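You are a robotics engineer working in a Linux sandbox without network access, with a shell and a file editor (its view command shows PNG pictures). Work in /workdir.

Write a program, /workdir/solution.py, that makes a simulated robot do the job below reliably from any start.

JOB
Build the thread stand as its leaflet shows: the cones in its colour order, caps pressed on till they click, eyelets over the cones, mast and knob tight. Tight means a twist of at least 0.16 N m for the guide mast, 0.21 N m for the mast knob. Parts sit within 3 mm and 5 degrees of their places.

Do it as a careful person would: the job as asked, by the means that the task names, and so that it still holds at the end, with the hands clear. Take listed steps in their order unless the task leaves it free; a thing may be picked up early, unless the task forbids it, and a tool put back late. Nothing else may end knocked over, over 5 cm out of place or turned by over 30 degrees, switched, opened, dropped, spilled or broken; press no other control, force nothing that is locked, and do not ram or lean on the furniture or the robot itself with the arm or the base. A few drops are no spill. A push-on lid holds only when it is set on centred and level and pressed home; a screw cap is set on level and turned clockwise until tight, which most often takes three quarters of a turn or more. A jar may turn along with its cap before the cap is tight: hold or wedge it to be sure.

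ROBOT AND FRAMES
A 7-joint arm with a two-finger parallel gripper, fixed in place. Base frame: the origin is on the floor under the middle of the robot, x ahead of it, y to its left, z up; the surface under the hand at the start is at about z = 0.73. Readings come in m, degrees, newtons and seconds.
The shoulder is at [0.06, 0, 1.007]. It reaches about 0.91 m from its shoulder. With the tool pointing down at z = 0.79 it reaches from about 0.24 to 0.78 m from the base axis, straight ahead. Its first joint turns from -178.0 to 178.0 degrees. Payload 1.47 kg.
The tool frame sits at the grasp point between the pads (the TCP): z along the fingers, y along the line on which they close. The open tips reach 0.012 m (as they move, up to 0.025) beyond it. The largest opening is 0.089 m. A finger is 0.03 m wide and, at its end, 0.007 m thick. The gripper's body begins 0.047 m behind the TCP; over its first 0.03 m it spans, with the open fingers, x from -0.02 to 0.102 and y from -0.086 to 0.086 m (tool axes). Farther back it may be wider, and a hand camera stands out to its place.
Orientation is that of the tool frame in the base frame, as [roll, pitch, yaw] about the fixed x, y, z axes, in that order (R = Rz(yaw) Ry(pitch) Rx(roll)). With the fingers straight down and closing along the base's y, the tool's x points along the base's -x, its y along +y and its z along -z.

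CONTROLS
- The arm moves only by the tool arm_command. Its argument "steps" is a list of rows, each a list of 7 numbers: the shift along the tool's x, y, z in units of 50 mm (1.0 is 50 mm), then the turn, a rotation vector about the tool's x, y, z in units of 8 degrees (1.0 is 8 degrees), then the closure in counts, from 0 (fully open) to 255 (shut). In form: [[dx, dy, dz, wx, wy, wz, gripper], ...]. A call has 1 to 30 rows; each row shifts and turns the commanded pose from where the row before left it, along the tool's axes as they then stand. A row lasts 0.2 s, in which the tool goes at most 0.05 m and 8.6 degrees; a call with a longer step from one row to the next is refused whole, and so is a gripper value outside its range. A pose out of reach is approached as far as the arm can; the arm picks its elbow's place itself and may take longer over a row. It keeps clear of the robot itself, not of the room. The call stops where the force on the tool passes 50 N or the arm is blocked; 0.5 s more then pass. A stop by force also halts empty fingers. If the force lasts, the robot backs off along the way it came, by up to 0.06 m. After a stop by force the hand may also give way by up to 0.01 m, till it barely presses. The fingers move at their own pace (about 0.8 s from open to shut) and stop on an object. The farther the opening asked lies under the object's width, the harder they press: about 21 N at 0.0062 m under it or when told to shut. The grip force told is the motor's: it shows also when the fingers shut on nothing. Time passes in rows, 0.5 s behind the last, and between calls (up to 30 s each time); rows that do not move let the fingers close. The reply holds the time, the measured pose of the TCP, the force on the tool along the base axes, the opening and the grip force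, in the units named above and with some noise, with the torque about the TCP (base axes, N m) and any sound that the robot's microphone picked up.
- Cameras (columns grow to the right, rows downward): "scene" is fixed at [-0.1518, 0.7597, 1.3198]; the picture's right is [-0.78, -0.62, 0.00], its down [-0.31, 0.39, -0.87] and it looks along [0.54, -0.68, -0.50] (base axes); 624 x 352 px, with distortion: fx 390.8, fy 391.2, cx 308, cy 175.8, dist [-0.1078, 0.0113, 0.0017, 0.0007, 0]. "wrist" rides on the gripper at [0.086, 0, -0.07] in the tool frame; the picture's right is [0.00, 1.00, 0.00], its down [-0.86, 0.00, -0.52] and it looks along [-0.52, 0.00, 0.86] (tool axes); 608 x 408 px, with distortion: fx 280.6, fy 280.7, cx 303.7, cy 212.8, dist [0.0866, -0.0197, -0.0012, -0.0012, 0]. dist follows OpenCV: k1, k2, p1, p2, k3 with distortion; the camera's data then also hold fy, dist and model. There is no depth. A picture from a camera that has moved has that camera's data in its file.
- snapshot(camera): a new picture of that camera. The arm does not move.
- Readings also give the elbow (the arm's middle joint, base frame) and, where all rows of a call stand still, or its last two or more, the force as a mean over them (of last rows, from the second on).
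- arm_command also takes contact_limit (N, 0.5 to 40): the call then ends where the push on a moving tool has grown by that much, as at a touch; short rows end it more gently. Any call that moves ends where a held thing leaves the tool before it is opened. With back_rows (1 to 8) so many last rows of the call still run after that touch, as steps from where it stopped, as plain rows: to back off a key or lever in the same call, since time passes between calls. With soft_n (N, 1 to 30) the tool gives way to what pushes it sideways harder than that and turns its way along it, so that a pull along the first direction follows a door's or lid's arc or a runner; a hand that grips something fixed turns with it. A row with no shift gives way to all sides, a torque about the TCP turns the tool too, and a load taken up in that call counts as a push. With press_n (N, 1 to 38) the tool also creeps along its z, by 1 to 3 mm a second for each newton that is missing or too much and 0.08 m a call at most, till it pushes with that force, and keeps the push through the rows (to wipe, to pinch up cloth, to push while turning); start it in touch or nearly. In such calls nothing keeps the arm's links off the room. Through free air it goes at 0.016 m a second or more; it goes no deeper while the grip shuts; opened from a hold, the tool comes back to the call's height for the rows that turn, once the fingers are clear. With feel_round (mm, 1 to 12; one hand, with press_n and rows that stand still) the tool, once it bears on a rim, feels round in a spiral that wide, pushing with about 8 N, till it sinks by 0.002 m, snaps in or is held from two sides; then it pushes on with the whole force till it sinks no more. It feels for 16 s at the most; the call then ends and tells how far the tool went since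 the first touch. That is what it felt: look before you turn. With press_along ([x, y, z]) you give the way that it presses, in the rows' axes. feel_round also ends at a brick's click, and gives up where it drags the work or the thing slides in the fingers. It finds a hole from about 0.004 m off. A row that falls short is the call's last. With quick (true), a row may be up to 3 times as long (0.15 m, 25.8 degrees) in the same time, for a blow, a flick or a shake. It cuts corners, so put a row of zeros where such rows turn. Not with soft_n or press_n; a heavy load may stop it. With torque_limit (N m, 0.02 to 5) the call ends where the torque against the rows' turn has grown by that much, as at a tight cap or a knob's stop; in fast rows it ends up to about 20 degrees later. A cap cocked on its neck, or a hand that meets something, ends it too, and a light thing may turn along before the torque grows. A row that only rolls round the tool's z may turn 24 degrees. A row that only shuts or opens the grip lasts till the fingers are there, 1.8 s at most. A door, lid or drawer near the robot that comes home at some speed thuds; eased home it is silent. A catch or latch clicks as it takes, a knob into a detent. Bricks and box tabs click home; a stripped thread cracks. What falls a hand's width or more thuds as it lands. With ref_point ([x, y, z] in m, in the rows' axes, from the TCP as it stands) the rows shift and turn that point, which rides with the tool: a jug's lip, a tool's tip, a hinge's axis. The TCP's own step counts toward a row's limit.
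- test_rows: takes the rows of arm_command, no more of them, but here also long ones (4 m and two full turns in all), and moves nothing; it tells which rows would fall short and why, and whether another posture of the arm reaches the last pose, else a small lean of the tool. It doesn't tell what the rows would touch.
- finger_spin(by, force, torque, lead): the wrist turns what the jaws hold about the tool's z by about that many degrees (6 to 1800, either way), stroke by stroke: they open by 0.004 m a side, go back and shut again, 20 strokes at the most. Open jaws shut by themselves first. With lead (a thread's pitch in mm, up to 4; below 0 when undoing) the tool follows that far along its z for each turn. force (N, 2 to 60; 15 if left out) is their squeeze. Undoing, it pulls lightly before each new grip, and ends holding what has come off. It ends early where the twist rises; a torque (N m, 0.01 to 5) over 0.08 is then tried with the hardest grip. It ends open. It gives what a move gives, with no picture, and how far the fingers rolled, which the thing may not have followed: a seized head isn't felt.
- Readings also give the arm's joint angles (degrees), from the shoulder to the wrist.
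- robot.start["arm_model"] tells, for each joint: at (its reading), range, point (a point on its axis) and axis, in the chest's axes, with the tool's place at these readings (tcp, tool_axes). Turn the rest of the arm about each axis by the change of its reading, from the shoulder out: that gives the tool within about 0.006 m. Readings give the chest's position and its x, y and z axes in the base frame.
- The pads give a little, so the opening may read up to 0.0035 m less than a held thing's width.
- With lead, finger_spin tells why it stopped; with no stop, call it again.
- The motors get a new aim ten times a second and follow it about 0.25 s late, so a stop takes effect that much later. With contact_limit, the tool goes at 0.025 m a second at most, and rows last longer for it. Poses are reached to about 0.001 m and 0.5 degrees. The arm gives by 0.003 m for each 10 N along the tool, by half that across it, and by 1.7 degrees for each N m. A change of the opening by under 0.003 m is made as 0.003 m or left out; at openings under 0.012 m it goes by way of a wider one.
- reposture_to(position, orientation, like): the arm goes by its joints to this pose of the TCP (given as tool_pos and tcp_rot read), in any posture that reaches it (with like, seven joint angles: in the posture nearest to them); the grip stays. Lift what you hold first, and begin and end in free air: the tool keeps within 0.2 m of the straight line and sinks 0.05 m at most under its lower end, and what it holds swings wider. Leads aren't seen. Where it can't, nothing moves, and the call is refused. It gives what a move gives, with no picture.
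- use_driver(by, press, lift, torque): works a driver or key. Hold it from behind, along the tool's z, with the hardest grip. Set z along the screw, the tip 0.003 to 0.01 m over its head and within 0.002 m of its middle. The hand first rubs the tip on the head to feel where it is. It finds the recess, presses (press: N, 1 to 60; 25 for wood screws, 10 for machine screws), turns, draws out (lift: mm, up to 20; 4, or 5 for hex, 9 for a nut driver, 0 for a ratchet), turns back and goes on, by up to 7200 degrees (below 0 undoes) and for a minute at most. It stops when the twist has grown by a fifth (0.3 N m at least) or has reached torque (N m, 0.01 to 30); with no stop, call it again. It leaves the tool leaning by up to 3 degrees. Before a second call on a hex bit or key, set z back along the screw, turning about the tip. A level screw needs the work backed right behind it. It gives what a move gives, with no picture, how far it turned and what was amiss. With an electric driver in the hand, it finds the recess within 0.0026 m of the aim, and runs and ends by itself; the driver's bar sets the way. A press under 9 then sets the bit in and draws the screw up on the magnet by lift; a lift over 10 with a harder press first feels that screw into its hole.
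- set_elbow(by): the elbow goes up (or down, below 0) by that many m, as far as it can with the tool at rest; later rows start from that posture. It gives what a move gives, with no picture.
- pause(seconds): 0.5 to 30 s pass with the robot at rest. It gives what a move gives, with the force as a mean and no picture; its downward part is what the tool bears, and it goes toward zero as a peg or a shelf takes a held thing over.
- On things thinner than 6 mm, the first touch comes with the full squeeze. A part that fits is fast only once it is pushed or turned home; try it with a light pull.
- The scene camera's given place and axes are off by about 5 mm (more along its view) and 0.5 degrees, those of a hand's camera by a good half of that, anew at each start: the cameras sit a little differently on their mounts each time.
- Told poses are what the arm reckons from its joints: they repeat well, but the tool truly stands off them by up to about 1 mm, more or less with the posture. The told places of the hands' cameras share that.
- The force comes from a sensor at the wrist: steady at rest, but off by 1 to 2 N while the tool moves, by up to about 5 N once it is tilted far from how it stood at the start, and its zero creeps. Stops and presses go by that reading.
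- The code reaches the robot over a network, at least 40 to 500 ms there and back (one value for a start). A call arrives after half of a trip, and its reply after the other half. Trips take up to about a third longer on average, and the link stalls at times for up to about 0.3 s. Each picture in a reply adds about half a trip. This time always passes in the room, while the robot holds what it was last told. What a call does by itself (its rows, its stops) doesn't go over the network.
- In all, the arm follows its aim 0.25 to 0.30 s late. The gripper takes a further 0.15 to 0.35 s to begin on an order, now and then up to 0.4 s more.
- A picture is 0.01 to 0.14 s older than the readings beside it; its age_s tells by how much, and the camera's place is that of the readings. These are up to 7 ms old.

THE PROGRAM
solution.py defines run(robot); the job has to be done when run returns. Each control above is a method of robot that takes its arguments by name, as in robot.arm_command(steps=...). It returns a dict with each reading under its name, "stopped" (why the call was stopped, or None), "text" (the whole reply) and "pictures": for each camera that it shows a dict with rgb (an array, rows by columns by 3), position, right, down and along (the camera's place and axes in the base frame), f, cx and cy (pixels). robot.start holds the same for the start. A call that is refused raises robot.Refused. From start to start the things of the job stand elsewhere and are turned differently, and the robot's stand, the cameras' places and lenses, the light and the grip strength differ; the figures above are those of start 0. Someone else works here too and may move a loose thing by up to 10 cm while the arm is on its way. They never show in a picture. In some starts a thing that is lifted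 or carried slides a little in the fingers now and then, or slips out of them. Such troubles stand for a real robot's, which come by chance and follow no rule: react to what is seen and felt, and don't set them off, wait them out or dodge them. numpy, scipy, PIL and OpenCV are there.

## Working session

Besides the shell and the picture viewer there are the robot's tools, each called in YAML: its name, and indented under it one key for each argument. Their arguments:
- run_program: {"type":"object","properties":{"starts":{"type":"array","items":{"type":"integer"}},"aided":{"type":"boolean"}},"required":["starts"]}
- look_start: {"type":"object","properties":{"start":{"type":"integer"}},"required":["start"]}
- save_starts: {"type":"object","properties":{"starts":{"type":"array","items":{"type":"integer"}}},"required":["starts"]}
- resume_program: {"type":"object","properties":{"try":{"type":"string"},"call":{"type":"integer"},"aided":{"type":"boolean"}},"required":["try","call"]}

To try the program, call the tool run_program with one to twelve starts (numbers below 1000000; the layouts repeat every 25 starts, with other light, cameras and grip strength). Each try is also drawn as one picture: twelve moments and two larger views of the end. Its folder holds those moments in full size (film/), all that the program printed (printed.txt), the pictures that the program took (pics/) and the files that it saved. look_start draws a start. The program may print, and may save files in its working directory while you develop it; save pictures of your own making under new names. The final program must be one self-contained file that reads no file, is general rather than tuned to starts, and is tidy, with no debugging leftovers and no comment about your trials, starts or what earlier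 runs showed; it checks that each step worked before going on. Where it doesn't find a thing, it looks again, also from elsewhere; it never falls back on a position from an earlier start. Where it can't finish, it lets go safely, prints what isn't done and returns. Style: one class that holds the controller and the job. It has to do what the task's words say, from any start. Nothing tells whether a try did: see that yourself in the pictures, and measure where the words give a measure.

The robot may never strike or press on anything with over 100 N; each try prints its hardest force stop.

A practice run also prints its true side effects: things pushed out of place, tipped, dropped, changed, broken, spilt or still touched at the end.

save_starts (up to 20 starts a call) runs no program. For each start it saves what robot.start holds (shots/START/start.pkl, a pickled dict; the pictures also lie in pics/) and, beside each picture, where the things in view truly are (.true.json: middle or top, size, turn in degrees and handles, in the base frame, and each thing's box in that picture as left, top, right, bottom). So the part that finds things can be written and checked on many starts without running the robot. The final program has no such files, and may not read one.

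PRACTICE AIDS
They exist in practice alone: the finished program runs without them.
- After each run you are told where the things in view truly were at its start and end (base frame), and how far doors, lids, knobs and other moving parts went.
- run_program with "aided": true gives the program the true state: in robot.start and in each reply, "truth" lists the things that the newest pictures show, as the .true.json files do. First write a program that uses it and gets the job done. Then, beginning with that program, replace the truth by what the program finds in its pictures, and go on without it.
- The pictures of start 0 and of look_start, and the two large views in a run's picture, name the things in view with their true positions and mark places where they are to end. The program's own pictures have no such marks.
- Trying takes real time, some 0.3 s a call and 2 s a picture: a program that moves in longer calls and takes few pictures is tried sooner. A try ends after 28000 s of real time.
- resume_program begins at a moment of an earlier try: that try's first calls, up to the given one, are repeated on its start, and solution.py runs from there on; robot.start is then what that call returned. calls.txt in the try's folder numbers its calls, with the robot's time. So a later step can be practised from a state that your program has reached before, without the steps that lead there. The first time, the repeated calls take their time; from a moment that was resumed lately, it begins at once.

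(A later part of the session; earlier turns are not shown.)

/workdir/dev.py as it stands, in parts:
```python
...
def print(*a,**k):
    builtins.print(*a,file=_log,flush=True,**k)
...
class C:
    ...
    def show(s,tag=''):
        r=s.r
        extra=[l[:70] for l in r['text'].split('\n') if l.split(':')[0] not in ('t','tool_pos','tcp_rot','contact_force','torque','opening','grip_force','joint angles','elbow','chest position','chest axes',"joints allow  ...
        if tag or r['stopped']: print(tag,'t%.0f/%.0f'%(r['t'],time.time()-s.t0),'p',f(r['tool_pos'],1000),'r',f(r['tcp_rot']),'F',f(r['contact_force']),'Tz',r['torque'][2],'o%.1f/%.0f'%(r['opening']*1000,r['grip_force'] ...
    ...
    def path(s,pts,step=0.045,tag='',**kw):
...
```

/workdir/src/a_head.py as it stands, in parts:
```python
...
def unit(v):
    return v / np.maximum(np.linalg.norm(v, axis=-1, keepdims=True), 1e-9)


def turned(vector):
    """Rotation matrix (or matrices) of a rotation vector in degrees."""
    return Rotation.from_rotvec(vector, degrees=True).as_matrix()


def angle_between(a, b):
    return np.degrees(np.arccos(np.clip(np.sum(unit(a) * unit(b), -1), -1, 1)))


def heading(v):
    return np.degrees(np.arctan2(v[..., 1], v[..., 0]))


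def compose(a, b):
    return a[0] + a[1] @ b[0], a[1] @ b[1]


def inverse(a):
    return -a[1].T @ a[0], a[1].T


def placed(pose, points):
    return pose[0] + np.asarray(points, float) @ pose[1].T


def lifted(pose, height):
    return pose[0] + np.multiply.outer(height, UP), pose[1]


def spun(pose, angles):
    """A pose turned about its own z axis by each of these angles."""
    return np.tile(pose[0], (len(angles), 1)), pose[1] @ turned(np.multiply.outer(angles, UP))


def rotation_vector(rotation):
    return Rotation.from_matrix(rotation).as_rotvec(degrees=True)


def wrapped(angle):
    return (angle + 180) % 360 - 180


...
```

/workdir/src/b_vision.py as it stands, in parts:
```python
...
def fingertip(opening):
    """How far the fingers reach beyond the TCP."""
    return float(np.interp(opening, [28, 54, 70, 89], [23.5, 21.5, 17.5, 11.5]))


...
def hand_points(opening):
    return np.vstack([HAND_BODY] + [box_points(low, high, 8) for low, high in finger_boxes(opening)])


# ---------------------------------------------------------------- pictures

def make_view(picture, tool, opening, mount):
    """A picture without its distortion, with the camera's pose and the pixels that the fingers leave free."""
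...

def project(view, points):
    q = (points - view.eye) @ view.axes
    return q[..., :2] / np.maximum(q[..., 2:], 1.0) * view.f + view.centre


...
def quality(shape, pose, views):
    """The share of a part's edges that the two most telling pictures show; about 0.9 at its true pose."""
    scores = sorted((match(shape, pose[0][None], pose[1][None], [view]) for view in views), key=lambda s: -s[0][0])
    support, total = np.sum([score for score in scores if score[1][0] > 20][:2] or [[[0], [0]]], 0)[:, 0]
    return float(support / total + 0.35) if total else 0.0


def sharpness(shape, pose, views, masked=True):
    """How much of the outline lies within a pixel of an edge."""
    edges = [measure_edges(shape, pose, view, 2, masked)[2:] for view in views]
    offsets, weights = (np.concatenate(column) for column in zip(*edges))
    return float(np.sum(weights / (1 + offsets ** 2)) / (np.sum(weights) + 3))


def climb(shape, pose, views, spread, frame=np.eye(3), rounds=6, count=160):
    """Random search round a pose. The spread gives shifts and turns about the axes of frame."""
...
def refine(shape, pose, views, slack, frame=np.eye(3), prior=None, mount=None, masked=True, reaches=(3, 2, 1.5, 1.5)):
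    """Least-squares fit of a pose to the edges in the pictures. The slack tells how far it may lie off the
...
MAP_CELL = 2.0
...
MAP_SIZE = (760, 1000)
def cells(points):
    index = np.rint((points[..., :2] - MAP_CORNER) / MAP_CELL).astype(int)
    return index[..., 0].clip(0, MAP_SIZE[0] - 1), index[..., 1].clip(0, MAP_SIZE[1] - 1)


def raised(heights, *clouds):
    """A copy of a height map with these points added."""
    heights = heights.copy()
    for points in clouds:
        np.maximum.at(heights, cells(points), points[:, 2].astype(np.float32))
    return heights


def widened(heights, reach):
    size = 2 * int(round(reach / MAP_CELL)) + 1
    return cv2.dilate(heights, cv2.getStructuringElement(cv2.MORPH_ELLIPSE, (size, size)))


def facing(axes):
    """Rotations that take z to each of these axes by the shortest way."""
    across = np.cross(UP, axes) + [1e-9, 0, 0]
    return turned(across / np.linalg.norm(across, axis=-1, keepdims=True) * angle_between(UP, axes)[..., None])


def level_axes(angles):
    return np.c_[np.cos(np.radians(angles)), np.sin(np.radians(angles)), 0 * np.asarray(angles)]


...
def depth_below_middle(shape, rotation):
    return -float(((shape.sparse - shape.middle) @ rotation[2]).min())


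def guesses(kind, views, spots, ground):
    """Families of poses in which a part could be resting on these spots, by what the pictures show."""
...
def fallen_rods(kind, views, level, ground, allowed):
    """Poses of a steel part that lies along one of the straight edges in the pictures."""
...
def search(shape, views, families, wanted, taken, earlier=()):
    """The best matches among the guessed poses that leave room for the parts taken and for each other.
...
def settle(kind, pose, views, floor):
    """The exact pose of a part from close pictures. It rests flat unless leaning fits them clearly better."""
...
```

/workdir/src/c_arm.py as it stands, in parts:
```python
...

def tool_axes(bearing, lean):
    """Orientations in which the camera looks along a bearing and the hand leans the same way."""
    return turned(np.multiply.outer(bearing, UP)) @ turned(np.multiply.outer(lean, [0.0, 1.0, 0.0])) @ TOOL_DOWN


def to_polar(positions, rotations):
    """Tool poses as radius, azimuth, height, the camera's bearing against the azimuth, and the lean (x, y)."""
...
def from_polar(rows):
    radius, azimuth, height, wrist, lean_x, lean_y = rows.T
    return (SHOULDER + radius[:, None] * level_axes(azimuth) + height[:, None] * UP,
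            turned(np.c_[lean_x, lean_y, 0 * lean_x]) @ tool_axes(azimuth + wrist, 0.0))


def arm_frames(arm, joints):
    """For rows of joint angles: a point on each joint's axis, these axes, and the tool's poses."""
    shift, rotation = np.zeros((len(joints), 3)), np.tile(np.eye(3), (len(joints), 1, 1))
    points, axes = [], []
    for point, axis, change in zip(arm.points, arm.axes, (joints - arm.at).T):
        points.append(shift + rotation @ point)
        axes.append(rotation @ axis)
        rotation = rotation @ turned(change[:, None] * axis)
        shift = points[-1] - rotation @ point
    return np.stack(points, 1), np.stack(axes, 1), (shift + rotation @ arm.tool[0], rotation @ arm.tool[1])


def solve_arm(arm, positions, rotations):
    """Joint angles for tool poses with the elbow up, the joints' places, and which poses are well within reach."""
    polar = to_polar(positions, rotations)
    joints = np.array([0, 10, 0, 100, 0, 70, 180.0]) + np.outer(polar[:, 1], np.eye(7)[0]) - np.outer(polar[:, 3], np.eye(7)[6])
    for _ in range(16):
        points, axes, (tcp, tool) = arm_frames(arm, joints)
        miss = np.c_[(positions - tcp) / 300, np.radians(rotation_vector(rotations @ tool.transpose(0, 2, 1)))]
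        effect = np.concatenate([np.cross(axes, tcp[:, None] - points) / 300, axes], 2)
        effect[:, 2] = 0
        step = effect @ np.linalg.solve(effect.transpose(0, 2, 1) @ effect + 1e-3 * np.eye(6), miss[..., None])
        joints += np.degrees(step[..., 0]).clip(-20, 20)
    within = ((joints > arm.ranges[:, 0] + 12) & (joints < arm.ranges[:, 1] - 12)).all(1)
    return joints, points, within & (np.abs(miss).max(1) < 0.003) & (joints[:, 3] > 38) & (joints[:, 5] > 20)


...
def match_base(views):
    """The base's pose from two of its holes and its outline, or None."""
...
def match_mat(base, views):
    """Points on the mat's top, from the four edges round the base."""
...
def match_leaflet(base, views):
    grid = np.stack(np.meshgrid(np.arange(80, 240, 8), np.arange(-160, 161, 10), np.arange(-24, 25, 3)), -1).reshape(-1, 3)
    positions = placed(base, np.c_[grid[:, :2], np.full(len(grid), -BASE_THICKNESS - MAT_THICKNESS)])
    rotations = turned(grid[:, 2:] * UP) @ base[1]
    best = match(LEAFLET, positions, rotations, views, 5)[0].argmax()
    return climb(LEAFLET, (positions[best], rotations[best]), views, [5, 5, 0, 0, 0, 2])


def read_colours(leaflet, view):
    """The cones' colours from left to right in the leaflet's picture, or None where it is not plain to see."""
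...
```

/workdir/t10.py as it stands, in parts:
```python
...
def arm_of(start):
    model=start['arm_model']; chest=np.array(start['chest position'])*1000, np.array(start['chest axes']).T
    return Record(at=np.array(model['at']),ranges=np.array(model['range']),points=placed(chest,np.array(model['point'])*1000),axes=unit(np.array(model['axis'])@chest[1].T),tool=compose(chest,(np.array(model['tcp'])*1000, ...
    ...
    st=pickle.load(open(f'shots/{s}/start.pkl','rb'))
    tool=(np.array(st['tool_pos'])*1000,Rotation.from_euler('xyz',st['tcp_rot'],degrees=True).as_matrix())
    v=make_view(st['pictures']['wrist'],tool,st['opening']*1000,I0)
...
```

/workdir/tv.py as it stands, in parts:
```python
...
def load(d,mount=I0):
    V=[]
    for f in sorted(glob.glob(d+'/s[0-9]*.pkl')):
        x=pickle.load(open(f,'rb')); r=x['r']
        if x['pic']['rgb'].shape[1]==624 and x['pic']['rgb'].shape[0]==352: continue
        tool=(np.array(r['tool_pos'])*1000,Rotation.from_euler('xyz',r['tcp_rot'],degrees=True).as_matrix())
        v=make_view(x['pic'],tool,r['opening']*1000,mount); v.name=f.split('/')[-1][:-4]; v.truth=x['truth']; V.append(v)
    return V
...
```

```bash
cd /workdir && sed -i 's/arm.ranges\[:, 0\] + 12) & (joints < arm.ranges\[:, 1\] - 12)/arm.ranges[:, 0] + 6) \& (joints < arm.ranges[:, 1] - 6)/' src/c_arm.py && cat > src/d_job.py <<'E'


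# ---------------------------------------------------------------- the controller and the job

# Where the survey looks, in the base's frame: x, y, the camera's bearing, the hand's lean.
SURVEY = ((-80, -20, -90, 0), (-60, -170, -90, 10), (37, -300, 180, 15), (37, 0, 180, 15), (37, 300, 180, 15),
          (-60, 200, 90, 10))
SEARCH_ORDER = (*COLOURS, 'cap', 'knob', 'guide', 'mast', 'seat', 'pin')
BEARINGS = np.arange(0, 360, 10.0)


class ThreadStandBuilder:
    """Moves the arm, keeps a model of the table, and builds the stand. A step that goes wrong raises RuntimeError."""

    def __init__(self, robot):
        self.robot = robot
        model = robot.start['arm_model']
        chest = np.array(robot.start['chest position']) * 1000, np.array(robot.start['chest axes']).T
        self.arm = Record(at=np.array(model['at']), ranges=np.array(model['range']),
                          points=placed(chest, np.array(model['point']) * 1000), axes=unit(np.array(model['axis']) @ chest[1].T),
                          tool=compose(chest, (np.array(model['tcp']) * 1000, np.array(model['tool_axes']).T)))
        self.read(robot.start)
        self.closure = 0
        self.clicked = False
        self.mount = np.zeros(3), np.eye(3)
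        self.base = self.leaflet = self.mat = self.held = None
        self.floor = self.ground = np.full(MAP_SIZE, TABLE_Z + 280, np.float32)
        self.parts = [Record(kind=kind, shape=SHAPES[kind], handling=HANDLING[kind], pose=None, fitted=False, grasp=None)
                      for kind in SEARCH_ORDER for _ in range(4 if kind in ('cap', 'seat', 'pin') else 1)]
        self.mirages = []
        self.first_views = []

    # ------------------------------------------------------------ moving

    def read(self, reply):
        self.tool = np.array(reply['tool_pos']) * 1000, Rotation.from_euler('xyz', reply['tcp_rot'], degrees=True).as_matrix()
        self.force = np.array(reply.get('mean force', reply['contact_force']))
        self.opening = reply['opening'] * 1000
        self.joints = np.array(reply['joint angles'])
        self.stopped = reply['stopped'] or ''
        self.report = reply['text']

    def send(self, steps, **limits):
        """Runs rows of (shift, turn) in the tool's axes. Tells whether one of the limits ended them."""
        rows = [[*(np.asarray(step, float) / [50, 50, 50, 8, 8, 8]).tolist(), self.closure] for step in steps]
        for first in range(0, len(rows), 30):
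            self.read(self.robot.arm_command(steps=rows[first:first + 30], **limits))
            self.clicked |= 'snap' in self.report
            if self.stopped:
                break
        if self.held and (self.opening < 4 or 'left the tool' in self.stopped):
            raise RuntimeError(f'the {self.held.kind} slipped out of the fingers')
        if self.stopped and not limits:
            raise RuntimeError(f'the arm was stopped: {self.stopped}')
        return bool(self.stopped)

    def set_opening(self, opening):
        self.closure = int(np.clip(round((88.9 - opening) / 0.349), 0, 255))

    def grip(self, opening):
        self.set_opening(opening)
        self.send([np.zeros(6)])

    def shift(self, vector, step=10.0, **limits):
        count = int(np.linalg.norm(vector) / step) + 1
        return self.send([np.r_[vector @ self.tool[1] / count, 0, 0, 0]] * count, **limits)

    def wrist(self):
        """The camera's bearing against the azimuth, counted as the last joint has it."""
        joint = 180 - self.joints[6]
        return joint + wrapped(to_polar(*self.tool)[3] - joint)

    def route(self, goal, fractions):
        start, end = to_polar(*self.tool), to_polar(*goal)
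        start[3] = self.wrist()
        if abs(wrapped(end[3] - start[3])) < 8:
            end[3] = start[3] + wrapped(end[3] - start[3])
        return from_polar(start + np.outer(fractions, end - start))

    def glide(self, goal, step=42.0, **limits):
        """Goes to a pose along an arc round the robot, easing in and out."""
        def steps(fractions):
            positions, rotations = self.route(goal, fractions)
            return np.c_[np.einsum('ni,nij->nj', np.diff(positions, axis=0), rotations[:-1]),
                         rotation_vector(rotations[:-1].transpose(0, 2, 1) @ rotations[1:])]

        sizes = np.linalg.norm(steps(np.linspace(0, 1, 21)).reshape(-1, 2, 3), axis=2).max(0) * 20
        count = int(max(sizes / [step, 8])) + 1
        pace = np.r_[0, 0.5, np.ones(count - 1), 0.5] if count > 1 else np.r_[0, 1]
        return self.send(steps(np.cumsum(pace) / count), **limits)

    def travel(self, goal):
        """Goes up as far as the things on the way ask, across, and down to a pose."""
        points = hand_points(max(self.opening, 88.9 - 0.349 * self.closure))
        if self.held:
            points = np.vstack([points, placed(self.held.grasp, self.held.shape.sparse)])
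        positions, rotations = self.route(goal, np.linspace(0, 1, 80))
        lifts = lift_needed(positions, rotations, points, widened(self.heights(), 12), 16)
        top = max(positions[:, 2] + lifts)
        if top > self.tool[0][2] + 3:
            self.shift(UP * (top - self.tool[0][2]), 30)
        for _ in range(2):
            self.glide(lifted(goal, top - goal[0][2]))
            if np.linalg.norm((self.tool[0] - goal[0])[:2]) < 4:
                break
        if np.linalg.norm((self.tool[0] - goal[0])[:2]) > 12:
            raise RuntimeError('the arm fell short of a pose')
        if top > goal[0][2] + 1:
            self.glide(goal, 25)

    def unwind(self):
        """Brings the elbow back over the arm, high above the table."""
        self.shift(UP * max(1090 - self.tool[0][2], 0), 30)
        azimuth = to_polar(*self.tool)[1]
        wrist = np.clip(self.wrist(), 70, 290)
        position = SHOULDER + 450 * level_axes([azimuth])[0] + 1100 * UP
        self.read(self.robot.reposture_to(position=(position / 1000).tolist(),
                                          orientation=[180.0, 0.0, float(wrapped(azimuth + wrist + 180))],
                                          like=[float(azimuth), 0, 0, 100, 0, 80, float(180 - wrist)]))

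    # ------------------------------------------------------------ room and reach

    def heights(self, without=None):
        """The height map of all that stands on the table."""
        return raised(self.ground, *(placed(part.pose, part.shape.dense) for part in self.parts
                                     if part.pose and part is not without and part is not self.held))

    def rate(self, positions, rotations, opening, maps):
        """For tool poses: how much higher the hand has to be, and a cost that is infinite out of reach."""
        points = hand_points(opening)
        margins = np.clip((fingertip(opening) - points[:, 2]) / 8, 2, 7)
        lifts = lift_needed(positions, rotations, points, maps.near, margins)
        positions = positions + lifts[:, None] * UP
        world = positions[:, None] + points @ rotations.transpose(0, 2, 1)
        index = cells(world)
        crowding = sum(np.sqrt((wide[index] + 1 > world[..., 2]).sum(1)) * weight for wide, weight in zip(maps.wide, (1.0, 0.4)))
        joints, places, reached = solve_arm(self.arm, positions, rotations)
        forearm = places[:, 3:4] + np.linspace(0, 1, 12)[:, None] * (places[:, 4:5] - places[:, 3:4])
        reached &= (forearm[..., 2] - 65 > maps.arm[cells(forearm)]).all(1)
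        reached &= np.linalg.norm((world - SHOULDER)[..., :2], axis=-1).min(1) > 125
        strain = (np.abs(joints[:, 6]) - 140).clip(0) / 5 + (35 - joints[:, 5]).clip(0) / 5 + (55 - joints[:, 3]).clip(0) / 8
        return lifts, np.where(reached, crowding + strain, np.inf)

    def maps(self, heights, others=None, reach=4):
        """Height maps widened for the hand's least and its comfortable clearance, and for the forearm's."""
        others = heights if others is None else others
        return Record(near=widened(heights, reach), wide=[widened(others, 8), widened(others, 14)],
                      arm=cv2.dilate(heights, np.ones((55, 55), np.uint8)))

    def upright_at(self, point, opening):
        """The best pose with the fingers straight down and the TCP over this point."""
        positions, rotations = np.tile(point, (len(BEARINGS), 1)), tool_axes(BEARINGS, 0.0)
        lifts, costs = self.rate(positions, rotations, opening, self.maps(self.heights()))
        return point, rotations[np.argmin(costs + lifts + np.abs(to_polar(positions, rotations)[:, 3] - self.wrist()) / 90)]

    # ------------------------------------------------------------ looking

    def snap(self):
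        return make_view(self.robot.snapshot(camera='wrist')['pictures']['wrist'], self.tool, self.opening, self.mount)

    def look_at(self, point, distance, bearing, lean=0.0, subject=None):
        """Takes a picture of a point, as nearly from the wanted side as room and reach allow."""
        turns, tips = (grid.ravel() for grid in np.meshgrid(np.arange(-180, 180, 15.0), [0, 15, -15, 30, -30]))
        rotations = tool_axes(bearing + turns, lean + tips)
        eyes = point - rotations @ unit(np.array([-0.36, 0, 1])) * distance
        positions = eyes - rotations @ CAMERA
        heights = self.heights(subject)
        lifts, costs = self.rate(positions, rotations, 89, self.maps(self.heights() + 16, reach=14))
        sight = point + np.linspace(0.12, 0.9, 60)[:, None] * (eyes + lifts[:, None] * UP - point)[:, None]
        hidden = (widened(heights, 8)[cells(sight)] > sight[..., 2]).any(1)
        costs += np.abs(turns) / 15 + np.abs(tips) / 8 + lifts / 12 + 8 * hidden
        best = np.argmin(costs)
        if np.isinf(costs[best]):
            return self.look_at(point + unit((SHOULDER - point) * [1, 1, 0]) * 60, distance, bearing, lean, subject)
        self.set_opening(89)
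        self.travel((positions[best] + UP * lifts[best], rotations[best]))
        return self.snap()

    def look_round(self, point, distance, count, subject=None):
        """Pictures of a point from several sides, beginning at the side that the wrist is nearest to."""
        wrists = np.linspace(75, 285, 3)[:count]
        wrists = wrists if self.wrist() < 180 else 360 - wrists
        return [self.look_at(point, distance, heading(point - SHOULDER) + wrist, 0, subject) for wrist in wrists]

    def find_base(self):
        view = make_view(self.robot.start['pictures']['wrist'], self.tool, self.opening, self.mount)
        self.unwind()
        for azimuth, radius in ((0, 500), (40, 500), (-40, 500), (20, 600), (-20, 600), (80, 500), (-80, 500), (0, 380), (0, 500)):
            self.base = match_base([view])
            if self.base:
                return
            view = self.look_at(SHOULDER + radius * level_axes([azimuth])[0] + TABLE_Z * UP, 450, azimuth - 90)
        raise RuntimeError('the base is not in sight')

    def survey(self):
        bearing = heading(self.base[1][:, 0])
        places = SURVEY if self.wrist() > 180 else SURVEY[::-1]
        return [self.look_at(placed(self.base, (x, y, -BASE_THICKNESS)), 430, bearing + turn, lean) for x, y, turn, lean in places]

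    def calibrate(self, views, rise):
        """Fits the camera's mount and the base's pose to the base's holes; its height may be off by about rise."""
        self.base, self.mount = refine(BASE, self.base, views, [20, 20, rise, 0.01, 0.01, 5], mount=self.mount,
                                       reaches=(8, 6, 4, 3, 2, 1.5, 1.5))
        if quality(BASE, self.base, views) < 0.8:
            raise RuntimeError('the holes of the base do not agree between the pictures')

    def chart(self, stands=()):
        """Draws the height maps of what parts can lie on, and of all that stays where it is."""
        table = np.full(MAP_SIZE, self.base[0][2] - BASE_THICKNESS - MAT_THICKNESS, np.float32)
        level = self.base[0][2] - BASE_THICKNESS
        self.mat[:, 2] = level
        clouds = {kind: [placed((np.r_[pose[0][:2], level], pose[1]), STANDS[kind]) for other, pose in stands if other == kind]
                  for kind in STANDS}
        self.floor = raised(table, self.mat, placed(self.base, PLATE.dense), *clouds['guide'])
        self.ground = raised(self.floor, placed(self.leaflet, LEAFLET.dense), *clouds['pin'], *clouds['mast'])

    def feel_base(self):
        """Takes the base's height from a touch with the shut fingers."""
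        self.set_opening(0)
        self.travel(self.upright_at(placed(self.base, (12, 0, fingertip(0) + 18)), 0))
        if not self.shift(-UP * 32, 2.5, contact_limit=3):
            raise RuntimeError('the fingers did not touch the base')
        self.base[0][2] = self.tool[0][2] - fingertip(0)
        self.shift(UP * 20)

    def explore(self):
        """Finds the base, the surroundings and the parts, and returns the cones' order."""
        self.find_base()
        self.base[0][2] = TABLE_Z + MAT_THICKNESS + BASE_THICKNESS
        views = self.survey()
        self.calibrate(views, 1.0)
        self.mat, self.leaflet = match_mat(self.base, views), match_leaflet(self.base, views)
        self.chart()
        self.locate(views)
        bearing = heading(self.base[1][:, 0])
        turns = (60, -70) if self.wrist() < 180 else (-70, 60)
        close = [self.look_at(self.base[0], 200, bearing + turns[0], -20)]
        self.feel_base()
        close.append(self.look_at(self.base[0], 200, bearing + turns[1], -20))
        self.calibrate(views + close, 0.1)
        self.first_views = views
        for part in self.parts:
            if part.pose:
                part.pose = refine(part.shape, part.pose, views, [3, 3, 1, 0.5, 0.5, 1])
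        self.chart([(part.kind, part.pose if part.kind == 'guide' else (part.pose[0], self.base[1]))
                    for part in self.parts if part.pose and part.kind in STANDS])
        return self.read_leaflet(views + close)

    def read_leaflet(self, views):
        for turn in (None, 35, -35, 60, -60):
            if turn is not None:
                patch = placed(self.leaflet, LEAFLET_CONES.mean(0))
                views = [self.look_at(patch, 280, heading(self.leaflet[1][:, 0]) + turn, -15)]
            orders = [order for order in (read_colours(self.leaflet, view) for view in views) if order]
            if orders and orders.count(orders[0]) == len(orders):
                return orders[0]
        raise RuntimeError('the leaflet could not be read')

    def spots(self, centre, reach, step):
        """Places round a centre where a part could rest."""
        offsets = np.arange(-reach, reach + 1, step)
        spots = centre + np.stack(np.meshgrid(offsets, offsets, 0), -1).reshape(-1, 3)
        spots = spots[self.on_table(spots)]
        spots[:, 2] = self.floor[cells(spots)]
        return spots

    def on_table(self, points):
        local = placed(inverse(self.base), points)
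        return (np.abs(local[:, 0] + 10) < 235) & (np.abs(local[:, 1]) < 560) & (self.ground[cells(points)] < self.base[0][2] + 8)

    def locate(self, views, centre=None, reach=620):
        """Searches the pictures for the parts that are missing."""
        centre = self.base[0] if centre is None else centre
        spots = self.spots(centre, reach, 4.0)
        for kind in SEARCH_ORDER:
            missing = [part for part in self.parts if part.kind == kind and not part.pose]
            if not missing or not len(spots):
                continue
            shape = SHAPES[kind]
            taken = [(part.shape, part.pose) for part in self.parts if part.pose] + self.mirages
            seen = covered(views, [part for part in self.parts if part.pose and part.kind in COLOURS and shape.paint != 'white'])
            poses = search(shape, seen, guesses(kind, seen, spots, self.ground), len(missing), taken)
            if shape.paint == 'steel' and self.first_views:
                rods = fallen_rods(kind, seen, self.base[0][2] - BASE_THICKNESS + 6, self.ground,
                                   lambda points: self.on_table(points) & (np.abs(points - centre).max(1) < reach + 50))
                poses += search(shape, seen, rods, len(missing), taken, self.first_views)
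                poses.sort(key=lambda pose: -quality(shape, pose, seen))
            for part, pose in zip(missing, poses):
                part.pose = pose

    def recover(self, part, centre):
        """Looks for a part that is not where it was, first round a centre and then all over the table."""
        part.pose = None
        centre = np.r_[centre[:2], self.base[0][2] - BASE_THICKNESS]
        for reach in (170, 620):
            views = self.look_round(centre, 340, 3) if reach < 200 else self.survey()
            doubted = [(other, other.pose) for other in self.parts if other.pose and not other.fitted and
                       np.abs(other.pose[0] - centre).max() < reach - 20 and quality(other.shape, other.pose, views) < 0.6]
            for other, _ in doubted:
                other.pose = None
            self.locate(views, centre, reach)
            for other, pose in doubted:
                other.pose = other.pose or pose
            if part.pose:
                return

    def examine(self, part, views):
        """Takes a loose part's exact pose from close pictures. Tells whether they show it."""
        shape, middle = part.shape, placed(part.pose, part.shape.middle)
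        if quality(shape, part.pose, views) < 0.7:
            taken = [(other.shape, other.pose) for other in self.parts if other.pose and other is not part]
            families = [(part.pose[0][None], part.pose[1][None])]
            if shape.paint != 'steel' or part.pose[1][2, 2] > 0.9:
                families += guesses(part.kind, views, self.spots(middle, 18, 3.0), self.ground)
            found = search(shape, views, families, 1, taken)
            if not found:
                return False
            part.pose = found[0]
        part.pose = settle(part.kind, part.pose, views, self.floor)
        return quality(shape, part.pose, views) > 0.6

    def rests_squarely(self, part):
        under = widened(self.floor, 6)[cells(placed(part.pose, part.shape.sparse))]
        lowest = -widened(-self.floor, 6)[cells(placed(part.pose, part.shape.sparse))]
        return part.pose[1][2, 2] > 0.97 and (part.kind in STANDS or under.max() - lowest.min() < 3)

    # ------------------------------------------------------------ planning grasps

    def pick_options(self, part, leans, maps):
        """For each lean of the hand against the part's axis, the best way to take it: cost, tool pose, grasp."""
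        handling, opening = part.handling, part.handling.width + maps.spare
        level = heading(part.pose[1].T @ UP) if part.pose[1][2, 2] < 0.9999 else 0.0
        spins = np.array([180.0]) if part.kind == 'guide' else level + BEARINGS
        point = placed(part.pose, handling.point)
        for lean in leans:
            frames = spun(part.pose, spins)[1]
            rotations = frames @ tool_axes(0.0, lean)
            usable = (np.abs(rotations[:, 2, 1]) < 0.2) & (rotations[:, 2, 2] < -0.4)
            if not usable.any():
                continue
            frames, rotations = frames[usable], rotations[usable]
            positions = point - rotations[:, :, 2] * (fingertip(handling.width) - handling.bite)
            lifts, costs = self.rate(positions, rotations, opening, maps)
            across, bites = -lifts * rotations[:, 2, 0], handling.bite + lifts * rotations[:, 2, 2]
            costs[(np.abs(across) > 13) | (bites < 2)] = np.inf
            costs += (np.abs(across) / 2 + 6 * (1 - bites / handling.bite) + 20 * np.abs(rotations[:, 2, 1]) +
                      np.abs(to_polar(positions, rotations)[:, 3] - self.wrist()) / 60)
            best = np.argmin(costs)
            if np.isfinite(costs[best]):
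                tool = positions[best] + UP * lifts[best], rotations[best]
                frame = part.pose[1] if part.kind == 'guide' else frames[best]
                yield costs[best], lean, tool, compose(inverse(tool), (part.pose[0], frame))

    def place_option(self, part, grasp, goal, maps, most_lift, wrist):
        """The best turn of the hand for bringing a held part to a goal: cost, tool pose, and the lift it needs."""
        turns = turned(np.multiply.outer([0.0] if part.kind == 'guide' else BEARINGS, UP))
        rotations = turns @ goal[1] @ grasp[1].T
        positions = goal[0] - rotations @ grasp[0]
        lifts, costs = self.rate(positions, rotations, part.handling.width + 12, maps)
        costs += np.where(lifts > most_lift, np.inf, lifts / 6) + np.abs(to_polar(positions, rotations)[:, 3] - wrist) / 60
        best = np.argmin(costs)
        return costs[best], (positions[best], rotations[best]), lifts[best]

    def plan(self, part, goals, leans, most_lift):
        """The best way to take a part and bring it to one of the goals, or None."""
        heights, others = self.heights(), self.heights(part)
        there = self.maps(others)
        for reach, spare in ((4, 17), (2, 10)):
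            here = self.maps(heights, others, reach)
            here.spare = spare
            best = Record(cost=np.inf)
            for cost, lean, tool, grasp in self.pick_options(part, leans, here):
                cost += abs(lean) / 4
                for goal in goals:
                    if cost < best.cost:
                        wrist = 325 if part.kind in TIGHT else to_polar(*tool)[3]
                        extra, place, lift = self.place_option(part, grasp, goal, there, most_lift, wrist)
                        if cost + extra < best.cost:
                            best = Record(cost=cost + extra, pick=tool, grasp=grasp, place=place, lift=lift,
                                          opening=part.handling.width + spare)
            if np.isfinite(best.cost):
                return best
        return None

    def plan_fitting(self, part, goal):
        return self.plan(part, [goal], part.handling.leans, 90 if part.kind == 'seat' else 1.5)

    def plan_tidying(self, part):
        """A way to set a part down on a free spot, as nearly upright as the hand can turn it."""
        if part.kind in ('guide', 'pin'):
            return None
        others = self.heights(part)
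        clearance = cv2.distanceTransform((np.abs(others - self.mat[0, 2]) < 1).astype(np.uint8), cv2.DIST_L2, 5) * MAP_CELL
        spots = self.mat[::97]
        merit = (np.minimum(clearance[cells(spots)], 70) - np.linalg.norm(spots - part.pose[0], axis=1) / 20 -
                 np.abs(np.linalg.norm((spots - SHOULDER)[:, :2], axis=1) - 470) / 10)
        spot, tilt = spots[np.argmax(merit)], angle_between(UP, part.pose[1][:, 2])
        for rest in (0, 20, 40, 85) if part.shape.length < 30 else (0,):
            rotations = turned(np.outer([rest, -rest] if rest else [0], [0.0, 1.0, 0.0]))
            goals = [(spot + UP * depth_below_middle(part.shape, rotation) - rotation @ part.shape.middle, rotation)
                     for rotation in rotations]
            plan = self.plan(part, goals, np.arange(-180, 180, 6.0), 9 if part.shape.length < 30 else 1)
            if plan and (not rest or rest < tilt - 30):
                return plan
        return None

    # ------------------------------------------------------------ handling parts

    def hover_over(self, pose, least, part):
        """Goes above a pose, at least so high, and takes a picture."""
        points = hand_points(88.9 - 0.349 * self.closure if not self.held else self.opening)
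        lift = lift_needed(pose[0][None], pose[1][None], points, widened(self.heights(), 4 if self.held else 10), 10)[0]
        self.travel(lifted(pose, max(lift, least)))
        return self.snap()

    def take(self, part, goal):
        """Looks at a part closely and grips it. Returns the plan and whether it leads to the goal itself."""
        views, plan = [], None
        for _ in range(4):
            if not views and (plan is False or not self.rests_squarely(part)):
                views = self.look_round(placed(part.pose, part.shape.middle), 190 + part.shape.length / 2, 2, part)
                if not self.examine(part, views):
                    raise RuntimeError(f'the {part.kind} is not where it was')
            direct = self.plan_fitting(part, goal)
            plan = direct or self.plan_tidying(part) or False
            if not plan and views:
                return None, False
            if not plan:
                continue
            above = compose(inverse(self.tool), plan.pick)
            if views and views[-1].tool is self.tool and np.linalg.norm((self.tool[0] - plan.pick[0])[:2]) < 8 and \
                    np.linalg.norm(rotation_vector(above[1])) < 22:
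                break
            self.set_opening(plan.opening)
            view = self.hover_over(plan.pick, 45, part)
            views = [*(views[:2] if quality(part.shape, part.pose, [view]) > 0.5 else ()), view]
            if not self.examine(part, views):
                raise RuntimeError(f'the {part.kind} is not where it was')
        self.set_opening(plan.opening)
        self.glide(lifted(plan.pick, self.tool[0][2] - plan.pick[0][2]))
        if self.glide(plan.pick, 5, contact_limit=4):
            self.shift(UP * 0.7)
        if self.tool[0][2] > plan.pick[0][2] + 4:
            raise RuntimeError(f'the fingers met something above the {part.kind}')
        self.grip(0)
        if not -5 < self.opening - part.handling.width < 4:
            raise RuntimeError(f'the fingers did not close on the {part.kind}')
        point = placed(compose(inverse(self.tool), part.pose), part.handling.point) * [1, 0, 1]
        part.grasp = point - plan.grasp[1] @ part.handling.point, plan.grasp[1]
        self.held = part
        self.shift(UP * 30, 8)
        return plan, bool(direct)

    def release(self):
        part, self.held = self.held, None
        part.pose = compose(self.tool, part.grasp)
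        self.grip(self.opening + 12)

    def check_hold(self, view):
        """Takes the held part's pose in the fingers from a picture."""
        shape, axes = self.held.shape, self.tool[1]
        before = compose(self.tool, self.held.grasp)
        steady = refine(shape, before, [view], [0.7, 0.4, 0.5, 0.3, 0.5, 0.3], axes)
        slid = climb(shape, before, [view], [3, 0, 6, 0, 7, 0], axes, 7, 250)
        slid = refine(shape, slid, [view], [1.5, 0.4, 3, 0.3, 3, 0.3], axes)
        pose = slid if sharpness(shape, slid, [view]) > sharpness(shape, steady, [view]) + 0.1 else steady
        self.held.grasp = compose(inverse(self.tool), pose)

    def upright_hold(self, place, grasp, foot):
        """The tool pose that gives the held part the orientation that the plan meant, with its foot at a point."""
        wanted, now = place[1] @ grasp[1], place[1] @ self.held.grasp[1]
        turn = wanted @ now.T if self.held.kind == 'guide' else facing(wanted[:, 2]) @ facing(now[:, 2]).T
        return foot - turn @ place[1] @ self.held.grasp[0], turn @ place[1]

    def set_down(self, plan):
        self.check_hold(self.hover_over(plan.place, 35, self.held))
        place = self.upright_hold(plan.place, plan.grasp, placed(plan.place, plan.grasp[0]))
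        self.glide(lifted(place, 15 + plan.lift), 10)
        self.glide(lifted(place, plan.lift if plan.lift > 1 else -3), 2.5, contact_limit=3)
        self.release()
        self.shift(UP * 30, 8)

    def aim(self, part, goal, view):
        """Where the axis is on which a part goes, by the picture from above it."""
        if part.kind in ('mast', 'pin'):
            base = refine(BASE, self.base, [view], [1, 1, 0.1, 0.01, 0.01, 0.05])
            return placed(compose(base, inverse(self.base)), goal[0])
        shape, foot = {'seat': (SHAPES['pin'], -20), 'cap': (PIN_END, -20), 'guide': (SHAPES['mast'], 0),
                       'knob': (MAST_END, 0)}.get(part.kind, (None, 0))
        if shape is None:
            return goal[0]
        pose = np.r_[goal[0][:2], self.base[0][2] + foot], np.eye(3)
        seen = covered([view], [part])
        pose = climb(shape, pose, seen, [1, 1, 0, 0, 0, 0], rounds=3, count=60)
        pose = refine(shape, pose, seen, [1, 1, 0.2, 0.3, 0.3, 0.01])
        return placed(pose, UP * shape.length) if quality(shape, pose, seen) > 0.55 else goal[0]

    def foot(self):
        return placed(self.tool, self.held.grasp[0])

    def enter(self, axis, lowest):
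        """Pecks with the held part round an axis until it goes on, down to the height lowest at most."""
        handling, level = self.held.handling, self.base[0][2]
        offsets = np.stack(np.meshgrid(*[np.arange(-3, 3.1, 0.2)] * 2), -1)
        spread = np.sum(offsets ** 2, -1)
        odds = np.exp(-spread / 0.8) + 0.03 * np.exp(-spread / 5)
        for _ in range(16):
            target = axis[:2] + offsets.reshape(-1, 2)[cv2.GaussianBlur(odds, (0, 0), 1.7).argmax()]
            for _ in range(3):
                miss = target - self.foot()[:2]
                if np.linalg.norm(miss) > 0.7:
                    self.shift(np.r_[miss, 0])
            self.shift(np.r_[(target - self.foot()[:2]) / 2, level + handling.rim - 3 - self.foot()[2]], 2, contact_limit=3)
            if not self.stopped:
                self.shift(UP * (level + lowest - self.foot()[2]), 4, contact_limit=4)
            if self.is_on(lowest):
                return
            over = self.foot()[2] - level - handling.rim
            if 1.2 < abs(over) < 8 and self.held.kind != 'knob':
                sight = self.foot() - placed(self.tool, CAMERA)
                self.held.grasp = self.held.grasp[0] - over * sight / sight[2] @ self.tool[1], self.held.grasp[1]
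                continue
            odds *= 1 - 0.9 * np.exp(-(np.sum((axis[:2] + offsets - self.foot()[:2]) ** 2, -1) / 0.3) ** 2)
            self.shift(UP * 3)
        raise RuntimeError(f'the {self.held.kind} would not go on')

    def is_on(self, lowest):
        return self.foot()[2] - self.base[0][2] < max(self.held.handling.entered, lowest + 2)

    def screw_down(self, part):
        """Turns the held part clockwise, stroke by stroke, until it is tight."""
        axis = self.foot()
        for _ in range(16):
            count = int((self.wrist() - 35) / 24)
            if self.send([(0, 0, THREAD_PITCH / 15, 0, 0, 24)] * count, torque_limit=0.12):
                break
            self.held = None
            self.grip(part.handling.width + 10)
            self.send([(0, 0, 0, 0, 0, -24)] * int((335 - self.wrist()) / 24))
            self.glide((np.r_[axis[:2], self.tool[0][2]], tool_axes(heading(-self.tool[1][:, 0]), 0.0)))
            self.grip(0)
            if self.opening < part.handling.width - 5:
                raise RuntimeError(f'the {part.kind} came off')
        self.held = None
        for _ in range(3):
            self.read(self.robot.finger_spin(by=300, force=20, torque=TIGHT[part.kind], lead=THREAD_PITCH))
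            self.set_opening(part.handling.width + 14)
            if 'rose to the t' in self.report:
                return
        raise RuntimeError(f'the {part.kind} did not get tight')

    def press(self, most):
        """Pushes straight down in small steps till a click, and eases off again."""
        start, rest = self.tool[0], self.force
        while not self.clicked and (self.force - rest)[2] < most and self.tool[0][2] > start[2] - 5:
            self.shift(np.r_[(start - self.tool[0])[:2], -1.5], 1)
        self.shift(np.r_[(start - self.tool[0])[:2] - 0.15 * (self.force - rest)[:2], 0.3 * (self.force - rest)[2]], 3)

    def press_on(self, cap):
        if not self.clicked:
            self.press(23)
        self.release()
        if not self.clicked:
            self.shift(UP * 30)
            self.grip(0)
            self.glide(self.upright_at(cap.pose[0] + UP * (cap.shape.length + fingertip(0) + 12), 0))
            self.shift(-UP * 22, 2.5, contact_limit=3)
            self.press(36)
        if not self.clicked:
            raise RuntimeError('a cap did not click')

    def fit(self, part, plan, goal):
        """Brings the held part onto its counterpart and makes it fast."""
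        handling, level = part.handling, self.base[0][2]
        clear = handling.rim + handling.guide_in
        view = self.hover_over(lifted(plan.place, clear - handling.home), handling.hover - handling.guide_in, part)
        self.check_hold(view)
        axis = self.aim(part, goal, view)
        self.glide(self.upright_hold(plan.place, plan.grasp, np.r_[axis[:2], level + clear + 8]), 12)
        self.clicked = False
        self.enter(axis, handling.home + plan.lift if plan.lift > 1.5 else handling.home - 4)
        if part.kind in TIGHT:
            self.screw_down(part)
        elif part.kind == 'cap':
            self.press_on(part)
        else:
            self.release()
        part.pose = goal
        self.shift(UP * 45, 12)

    def sits(self, part, goal, views):
        """Whether the pictures show a part at its place."""
        pose = climb(part.shape, goal, views, [0.5, 0.5, 4, 0, 0, 0], rounds=4, count=60)
        pose = refine(part.shape, pose, views, [0.7, 0.7, 3, 0.5, 0.5, 1])
        return quality(part.shape, pose, views) > 0.6 and np.abs(pose[0] - goal[0]).max() < 3

    # ------------------------------------------------------------ the job

    def attempt(self, part, goal):
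        """One go at fitting a part. It may only get it into a better position."""
        plan, direct = self.take(part, goal)
        if direct:
            self.fit(part, plan, goal)
            part.fitted = self.sits(part, goal, [self.snap()]) or \
                self.sits(part, goal, self.look_round(placed(goal, part.shape.middle), 220, 2, part))
            if not part.fitted:
                raise RuntimeError(f'the {part.kind} does not sit at its place')
        elif plan:
            self.set_down(plan)
            self.recover(part, part.pose[0])
        else:
            self.parts.append(self.parts.pop(self.parts.index(part)))

    def let_go(self):
        """Sets down what the hand still holds, and lifts the open hand clear."""
        part, self.held = self.held, None
        if part and self.opening > 4:
            self.shift(-UP * 200, 4, contact_limit=3)
        self.grip(self.opening + 14)
        self.shift(UP * 40)

    def step(self, kind, place):
        goal = compose(self.base, (place + UP * HANDLING[kind].home, np.eye(3)))
        for _ in range(8):
            loose = [part for part in self.parts if part.kind == kind and not part.fitted]
            part = next((part for part in loose if part.pose), loose[0])
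            if abs(self.joints[2]) > 40:
                self.unwind()
            try:
                if not part.pose:
                    self.recover(part, self.base[0])
                if part.pose:
                    self.attempt(part, goal)
            except (RuntimeError, self.robot.Refused) as trouble:
                print(f'Trying again, as {trouble}.')
                where = self.tool[0] if self.held or not part.pose else part.pose[0]
                self.let_go()
                self.recover(part, where)
            if part.fitted:
                return
        raise RuntimeError(f'the {kind} could not be fitted')

    def steps(self, colours):
        return [('mast', STUD), *((kind, hole) for kind in ('pin', 'seat') for hole in HOLES), *zip(colours, HOLES),
                *(('cap', hole) for hole in HOLES), ('guide', STUD), ('knob', STUD)]

    def build(self):
        try:
            for kind, place in self.steps(self.explore()):
                self.step(kind, place)
            print('The thread stand is built.')
        except (RuntimeError, self.robot.Refused) as trouble:
            self.let_go()
            print(f'Stopped, as {trouble}. Not fitted:', ', '.join(part.kind for part in self.parts if not part.fitted))
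        self.shift(UP * max(1080 - self.tool[0][2], 0), 30)


def run(robot):
    ThreadStandBuilder(robot).build()
E
python3 - <<'E'
s=open('/workdir/src/b_vision.py').read()
s=s.replace('''def facing(axes):''','''def lift_needed(positions, rotations, points, heights, margins):
    """How much each pose has to rise for these points to clear a height map."""
    world = positions[:, None] + points @ rotations.transpose(0, 2, 1)
    return (heights[cells(world)] + margins - world[..., 2]).max(1).clip(0)


def facing(axes):''')
s=s.replace('''def project(view, points):''','''def covered(views, parts):
    """The views without the pixels that these parts cover."""
    copies = [Record(**{**vars(view), 'free': view.free.copy()}) for view in views]
    for view in copies:
        for part in parts:
            for points in np.array_split(placed(part.pose, part.shape.sparse), 12 if part.kind == 'guide' else 1):
                if ((points - view.eye) @ view.axes[:, 2]).min() > 20:
                    cv2.fillConvexPoly(view.free, cv2.convexHull(project(view, points).astype(np.int32)), 0)
    return copies


def project(view, points):''')
open('/workdir/src/b_vision.py','w').write(s)
E
cat runs/008_start50/calls.txt | head -5; grep -h "spin" runs/00[78]*/log.txt runs/00[78]*/printed.txt | cut -c1-420 | head; grep -n "spin" runs/008_start50/calls.txt | cut -c1-600
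```

```text
1 2.1 s reposture_to
2 4.9 s arm_command
3 6.9 s arm_command
4 9.1 s arm_command
5 10.0 s arm_command
spin t79/179 p 557.5 50.2 937.1 r 180.0 0.1 -0.7 F 0.1 0.3 0.1 Tz -0.01 o38.4/0 J3/7 -9 5 mean force: [0.1, 0.24, -0.01] fingers rolled: 10.0 strokes: 2 stopped: the twist at the wrist rose to the torque asked for
spin t177/412 p 557.2 50.3 996.4 r 179.8 0.1 -145.4 F 0.2 0.2 0.1 Tz -0.01 o44.5/0 J3/7 -7 150 mean force: [0.28, 0.25, -0.02] stops so far: 1, the hardest at 50 N fingers rolled: 1180.0 strokes: 7
spin t76/210 p 559.0 50.2 936.5 r 179.9 0.0 -0.9 F -0.2 -0.1 0.2 Tz 0.0 o38.4/0 J3/7 -6 6 mean force: [-0.05, -0.16, 0.22] fingers rolled: 20.0 strokes: 2 stopped: the twist at the wrist rose to the torque asked for
spin t218/548 p 557.0 50.0 986.6 r -180.0 -0.2 144.8 F -0.1 0.4 0.0 Tz 0.01 o45.0/0 J3/7 8 -139 mean force: [-0.09, 0.38, 0.02] fingers rolled: 46.0 strokes: 2 stopped: the twist at the wrist rose to the torque asked for
34:34 75.6 s finger_spin
116:116 217.9 s finger_spin
```

```bash
cd /workdir && df -h . | tail -1; ls runs/009_start25/pics | head -6; cat runs/009_start25/pics/*wrist.json | head -c 700; echo; mkdir -p dbg; cat > dbg/z_debug.py <<'E'


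# ================================================================ DEBUG (not part of the final program)
import pickle as _pk, time as _time, os as _os, builtins as _bi, traceback as _tb, json as _js
np.set_printoptions(precision=1, suppress=True, linewidth=200)
_log = open('log.txt', 'w')
_S = Record(t=0.0, calls=0, depth=0, truth=[], snaps=[], t0=_time.time())
def L(*a):
    _bi.print('%4.0f c%d %s' % (_S.t, _S.calls, ' ' * _S.depth), *a, file=_log, flush=True)
def print(*a):
    L('PRINT', *a); _bi.print(*a)
class _Robot:
    def __init__(s, robot): s.r = robot; s.start = robot.start; s.Refused = robot.Refused; _S.truth = robot.start.get('truth') or []
    def __getattr__(s, name):
        def call(**kw):
            r = getattr(s.r, name)(**kw); _S.calls += 1; _S.t = r.get('t', _S.t)
            if r.get('truth') is not None: _S.truth = r['truth']
            if name == 'snapshot': _S.pic = r['pictures']['wrist']
            else:
                extra = [l[:150] for l in r['text'].split('\n') if l.split(':')[0] not in ('t','tool_pos','tcp_rot','contact_force','torque','opening','grip_force','joint angles','elbow','chest position','chest axes',"joints allow a turn about the tool's z of",'mean force')]
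                if len(kw) > 1 or extra or name != 'arm_command':
                    L('.', name if name != 'arm_command' else '%dr' % len(kw['steps']), np.array(r['tool_pos']) * 1000, 'F', np.array(r['contact_force']), 'Tz', r['torque'][2], 'o%.1f' % (r['opening'] * 1000), *[e.replace('the force on the tool changed by as much as was asked', 'TOUCH').split('; the commanded')[0] for e in extra])
            return r
        return call
B = ThreadStandBuilder
def _true(part, pose):
    mid = placed(pose, part.shape.middle if part.kind != 'guide' else [-27.5, 0, 10])
    T = [t for t in _S.truth if part.kind in t['name'].split()]
    tilt = angle_between(UP, pose[1][:, 2])
    if T:
        t = min(T, key=lambda t: np.linalg.norm(np.array(t['centre']) * 1000 - mid)); e = mid - np.array(t['centre']) * 1000
        if np.abs(e).max() < 40: return '%s err %s tilt %.1f/%s' % (mid, e, tilt, t['tilt'])
    return '%s tilt %.1f' % (mid, tilt)
def _wrap(name, before=None, after=None):
    f = getattr(B, name)
    def g(self, *a, **k):
        if before: before(self, *a, **k)
        _S.depth += 1; c = _time.process_time()
        try: r = f(self, *a, **k)
        finally: _S.depth -= 1
        _S.cpu = _time.process_time() - c
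        if after: after(self, r, *a, **k)
        return r
    setattr(B, name, g)
def _snapped(s, v):
    v.n = len(_S.snaps); cv2.imwrite('p%03d.png' % v.n, _S.pic['rgb'][..., ::-1])
    _S.snaps.append(dict(pic={k: x for k, x in _S.pic.items() if k != 'rgb'}, tool=s.tool, opening=s.opening, mount=s.mount, truth=_S.truth, base=s.base, t=_S.t, call=_S.calls,
                         parts=[(p.kind, compose(s.tool, p.grasp) if p is s.held else p.pose, p is s.held) for p in s.parts]))
    _pk.dump(_S.snaps, open('snaps.pk', 'wb')); L('snap', v.n, s.tool[0], 'wrist %.0f' % s.wrist(), 'J', s.joints.round().astype(int))
def _state(s, kind, place):
    L('=== STEP', kind, place, 'real %.0f cpu %.0f' % (_time.time() - _S.t0, _time.process_time()))
    d = {k: v for k, v in vars(s).items() if k not in ('robot', 'first_views', 'floor', 'ground', 'parts')}
    d['parts'] = [{k: v for k, v in vars(p).items() if k not in ('shape', 'handling')} for p in s.parts]
    if not _os.path.exists('fixed.pk'):
        for v in s.first_views: v.layers = {}
        _pk.dump(dict(floor=s.floor, ground=s.ground, first_views=s.first_views, colours=_S.colours), open('fixed.pk', 'wb'))
    _pk.dump(d, open('state%04d.pk' % _S.calls, 'wb'))
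_mv = lambda m: np.r_[m[0], rotation_vector(m[1])]
_wrap('snap', after=_snapped)
_wrap('step', before=_state)
_wrap('calibrate', after=lambda s, r, v, z: L('calib mount', _mv(s.mount), 'base', s.base[0], '%.2f' % heading(s.base[1][:, 0]), 'q %.2f' % quality(BASE, s.base, v)))
_wrap('feel_base', after=lambda s, r: L('base z', s.base[0][2]))
_wrap('read_leaflet', after=lambda s, r, v: (L('colours', r), setattr(_S, 'colours', r)))
def _located(s, r, views, *a):
    L('locate cpu %.1f' % _S.cpu)
    for p in s.parts:
        if not p.fitted: L('  ', p.kind, _true(p, p.pose) + ' q%.2f' % quality(p.shape, p.pose, views) if p.pose else 'MISSING')
_wrap('locate', after=_located)
_wrap('recover', before=lambda s, p, c: L('RECOVER', p.kind, c))
_wrap('examine', after=lambda s, r, p, v: L('examine', p.kind, r, [w.n for w in v], _true(p, p.pose), 'q%.2f cpu %.1f' % (quality(p.shape, p.pose, v), _S.cpu)))
_wrap('plan', after=lambda s, r, p, *a: L('plan', p.kind, 'none' if not r else 'cost %.1f pick %s place %s lift %.1f lean %.0f open %d' % (r.cost, to_polar(*r.pick), to_polar(*r.place), r.lift, np.degrees(np.arctan2(r.grasp[1][0, 2], -r.grasp[1][2, 2])), r.opening), 'cpu %.1f' % _S.cpu))
_wrap('take', after=lambda s, r, p, g: r[0] and L('took', p.kind, 'o%.1f' % s.opening, 'grasp', p.grasp[0]))
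def _hold0(s, v): _S.g = s.held.grasp
_wrap('check_hold', before=_hold0, after=lambda s, r, v: L('hold', s.held.kind, 'moved', s.held.grasp[0] - _S.g[0], rotation_vector(s.held.grasp[1] @ _S.g[1].T), _true(s.held, compose(s.tool, s.held.grasp)), 'q%.2f sh%.2f' % (quality(s.held.shape, compose(s.tool, s.held.grasp), [v]), sharpness(s.held.shape, compose(s.tool, s.held.grasp), [v]))))
_wrap('aim', after=lambda s, r, p, g, v: (setattr(_S, 'axis', r), L('aim', r, 'off(tool) %.2f %.2f' % tuple((np.r_[(r - g[0])[:2], 0] @ s.tool[1])[:2]))))
_wrap('is_on', after=lambda s, r, low: L('peck', s.held.kind, 'ON' if r else 'miss', 'off(tool) %.2f %.2f' % tuple((np.r_[(s.foot() - _S.axis)[:2], 0] @ s.tool[1])[:2]), 'over rim %.1f' % (s.foot()[2] - s.base[0][2] - s.held.handling.rim)))
_wrap('press', after=lambda s, r, m: L('pressed', s.clicked, s.tool[0], s.force))
_wrap('sits', after=lambda s, r, p, g, v: L('sits', p.kind, r, _true(p, g), 'q%.2f' % quality(p.shape, g, v)))
def run(robot):
    b = B(_Robot(robot))
    cfg = _js.load(open('/workdir/dbg/cfg.json'))
    if robot.start['t'] > 0:
        src = '/workdir/runs/' + cfg['resume'][_os.getcwd().split('start')[-1].split('_')[0]]
        name = src.split(':'); d = _pk.load(open('%s/state%04d.pk' % (name[0], int(name[1])), 'rb')); fx = _pk.load(open(name[0] + '/fixed.pk', 'rb'))
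        _S.calls = int(name[1]); _S.colours = fx.pop('colours')
        d['parts'] = [Record(shape=SHAPES[p['kind']], handling=HANDLING[p['kind']], **p) for p in d['parts']]
        vars(b).update(d); vars(b).update(fx)
        done = sum(p.fitted for p in b.parts); steps = b.steps(_S.colours)[done:]
        b.explore = lambda: None; b.steps = lambda c: steps
    if cfg.get('steps'):
        full = b.steps; b.steps = lambda c: full(c)[:cfg['steps']]
    try: b.build()
    except Exception: L(_tb.format_exc()); raise
    L('END real %.0f cpu %.0f' % (_time.time() - _S.t0, _time.process_time()))
E
echo '{"resume":{}}' > dbg/cfg.json
cat > mk.sh <<'E'
#!/bin/sh
cd /workdir
if [ "$1" = final ]; then cat src/*.py > solution.py; else cat src/*.py dbg/z_debug.py > solution.py; fi
python3 -m py_compile solution.py && wc -l solution.py
E
chmod +x mk.sh; ./mk.sh
```

```text
/dev/vda        252G  1.9G   80G   3% /
000_scene.json
000_scene.png
000_wrist.json
000_wrist.png
014_wrist.json
014_wrist.png
{"position": [0.3735, -0.0515, 1.0703], "right": [-0.0016, 1.0, -0.0005], "down": [0.8554, 0.0015, 0.518], "along": [0.518, 0.0004, -0.8554], "f": 280.6, "cx": 303.7, "cy": 212.8, "fy": 280.7, "dist": [0.0866, -0.0197, -0.0012, -0.0012, 0], "model": "radial", "age_s": 0.046}{"position": [0.4431, 0.2319, 0.976], "right": [0.7679, 0.6406, -0.0021], "down": [0.5478, -0.655, 0.5205], "along": [0.3321, -0.4008, -0.8538], "f": 280.6, "cx": 303.7, "cy": 212.8, "fy": 280.7, "dist": [0.0866, -0.0197, -0.0012, -0.0012, 0], "model": "radial", "age_s": 0.038}{"position": [0.4448, 0.2334, 0.9487], "right": [0.767, 0.6416, -0.0038], "down": [0.5494, -0.6535, 0.5207], "along": [0.3316, -0.4015, -0.8538], "
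1535 solution.py
```

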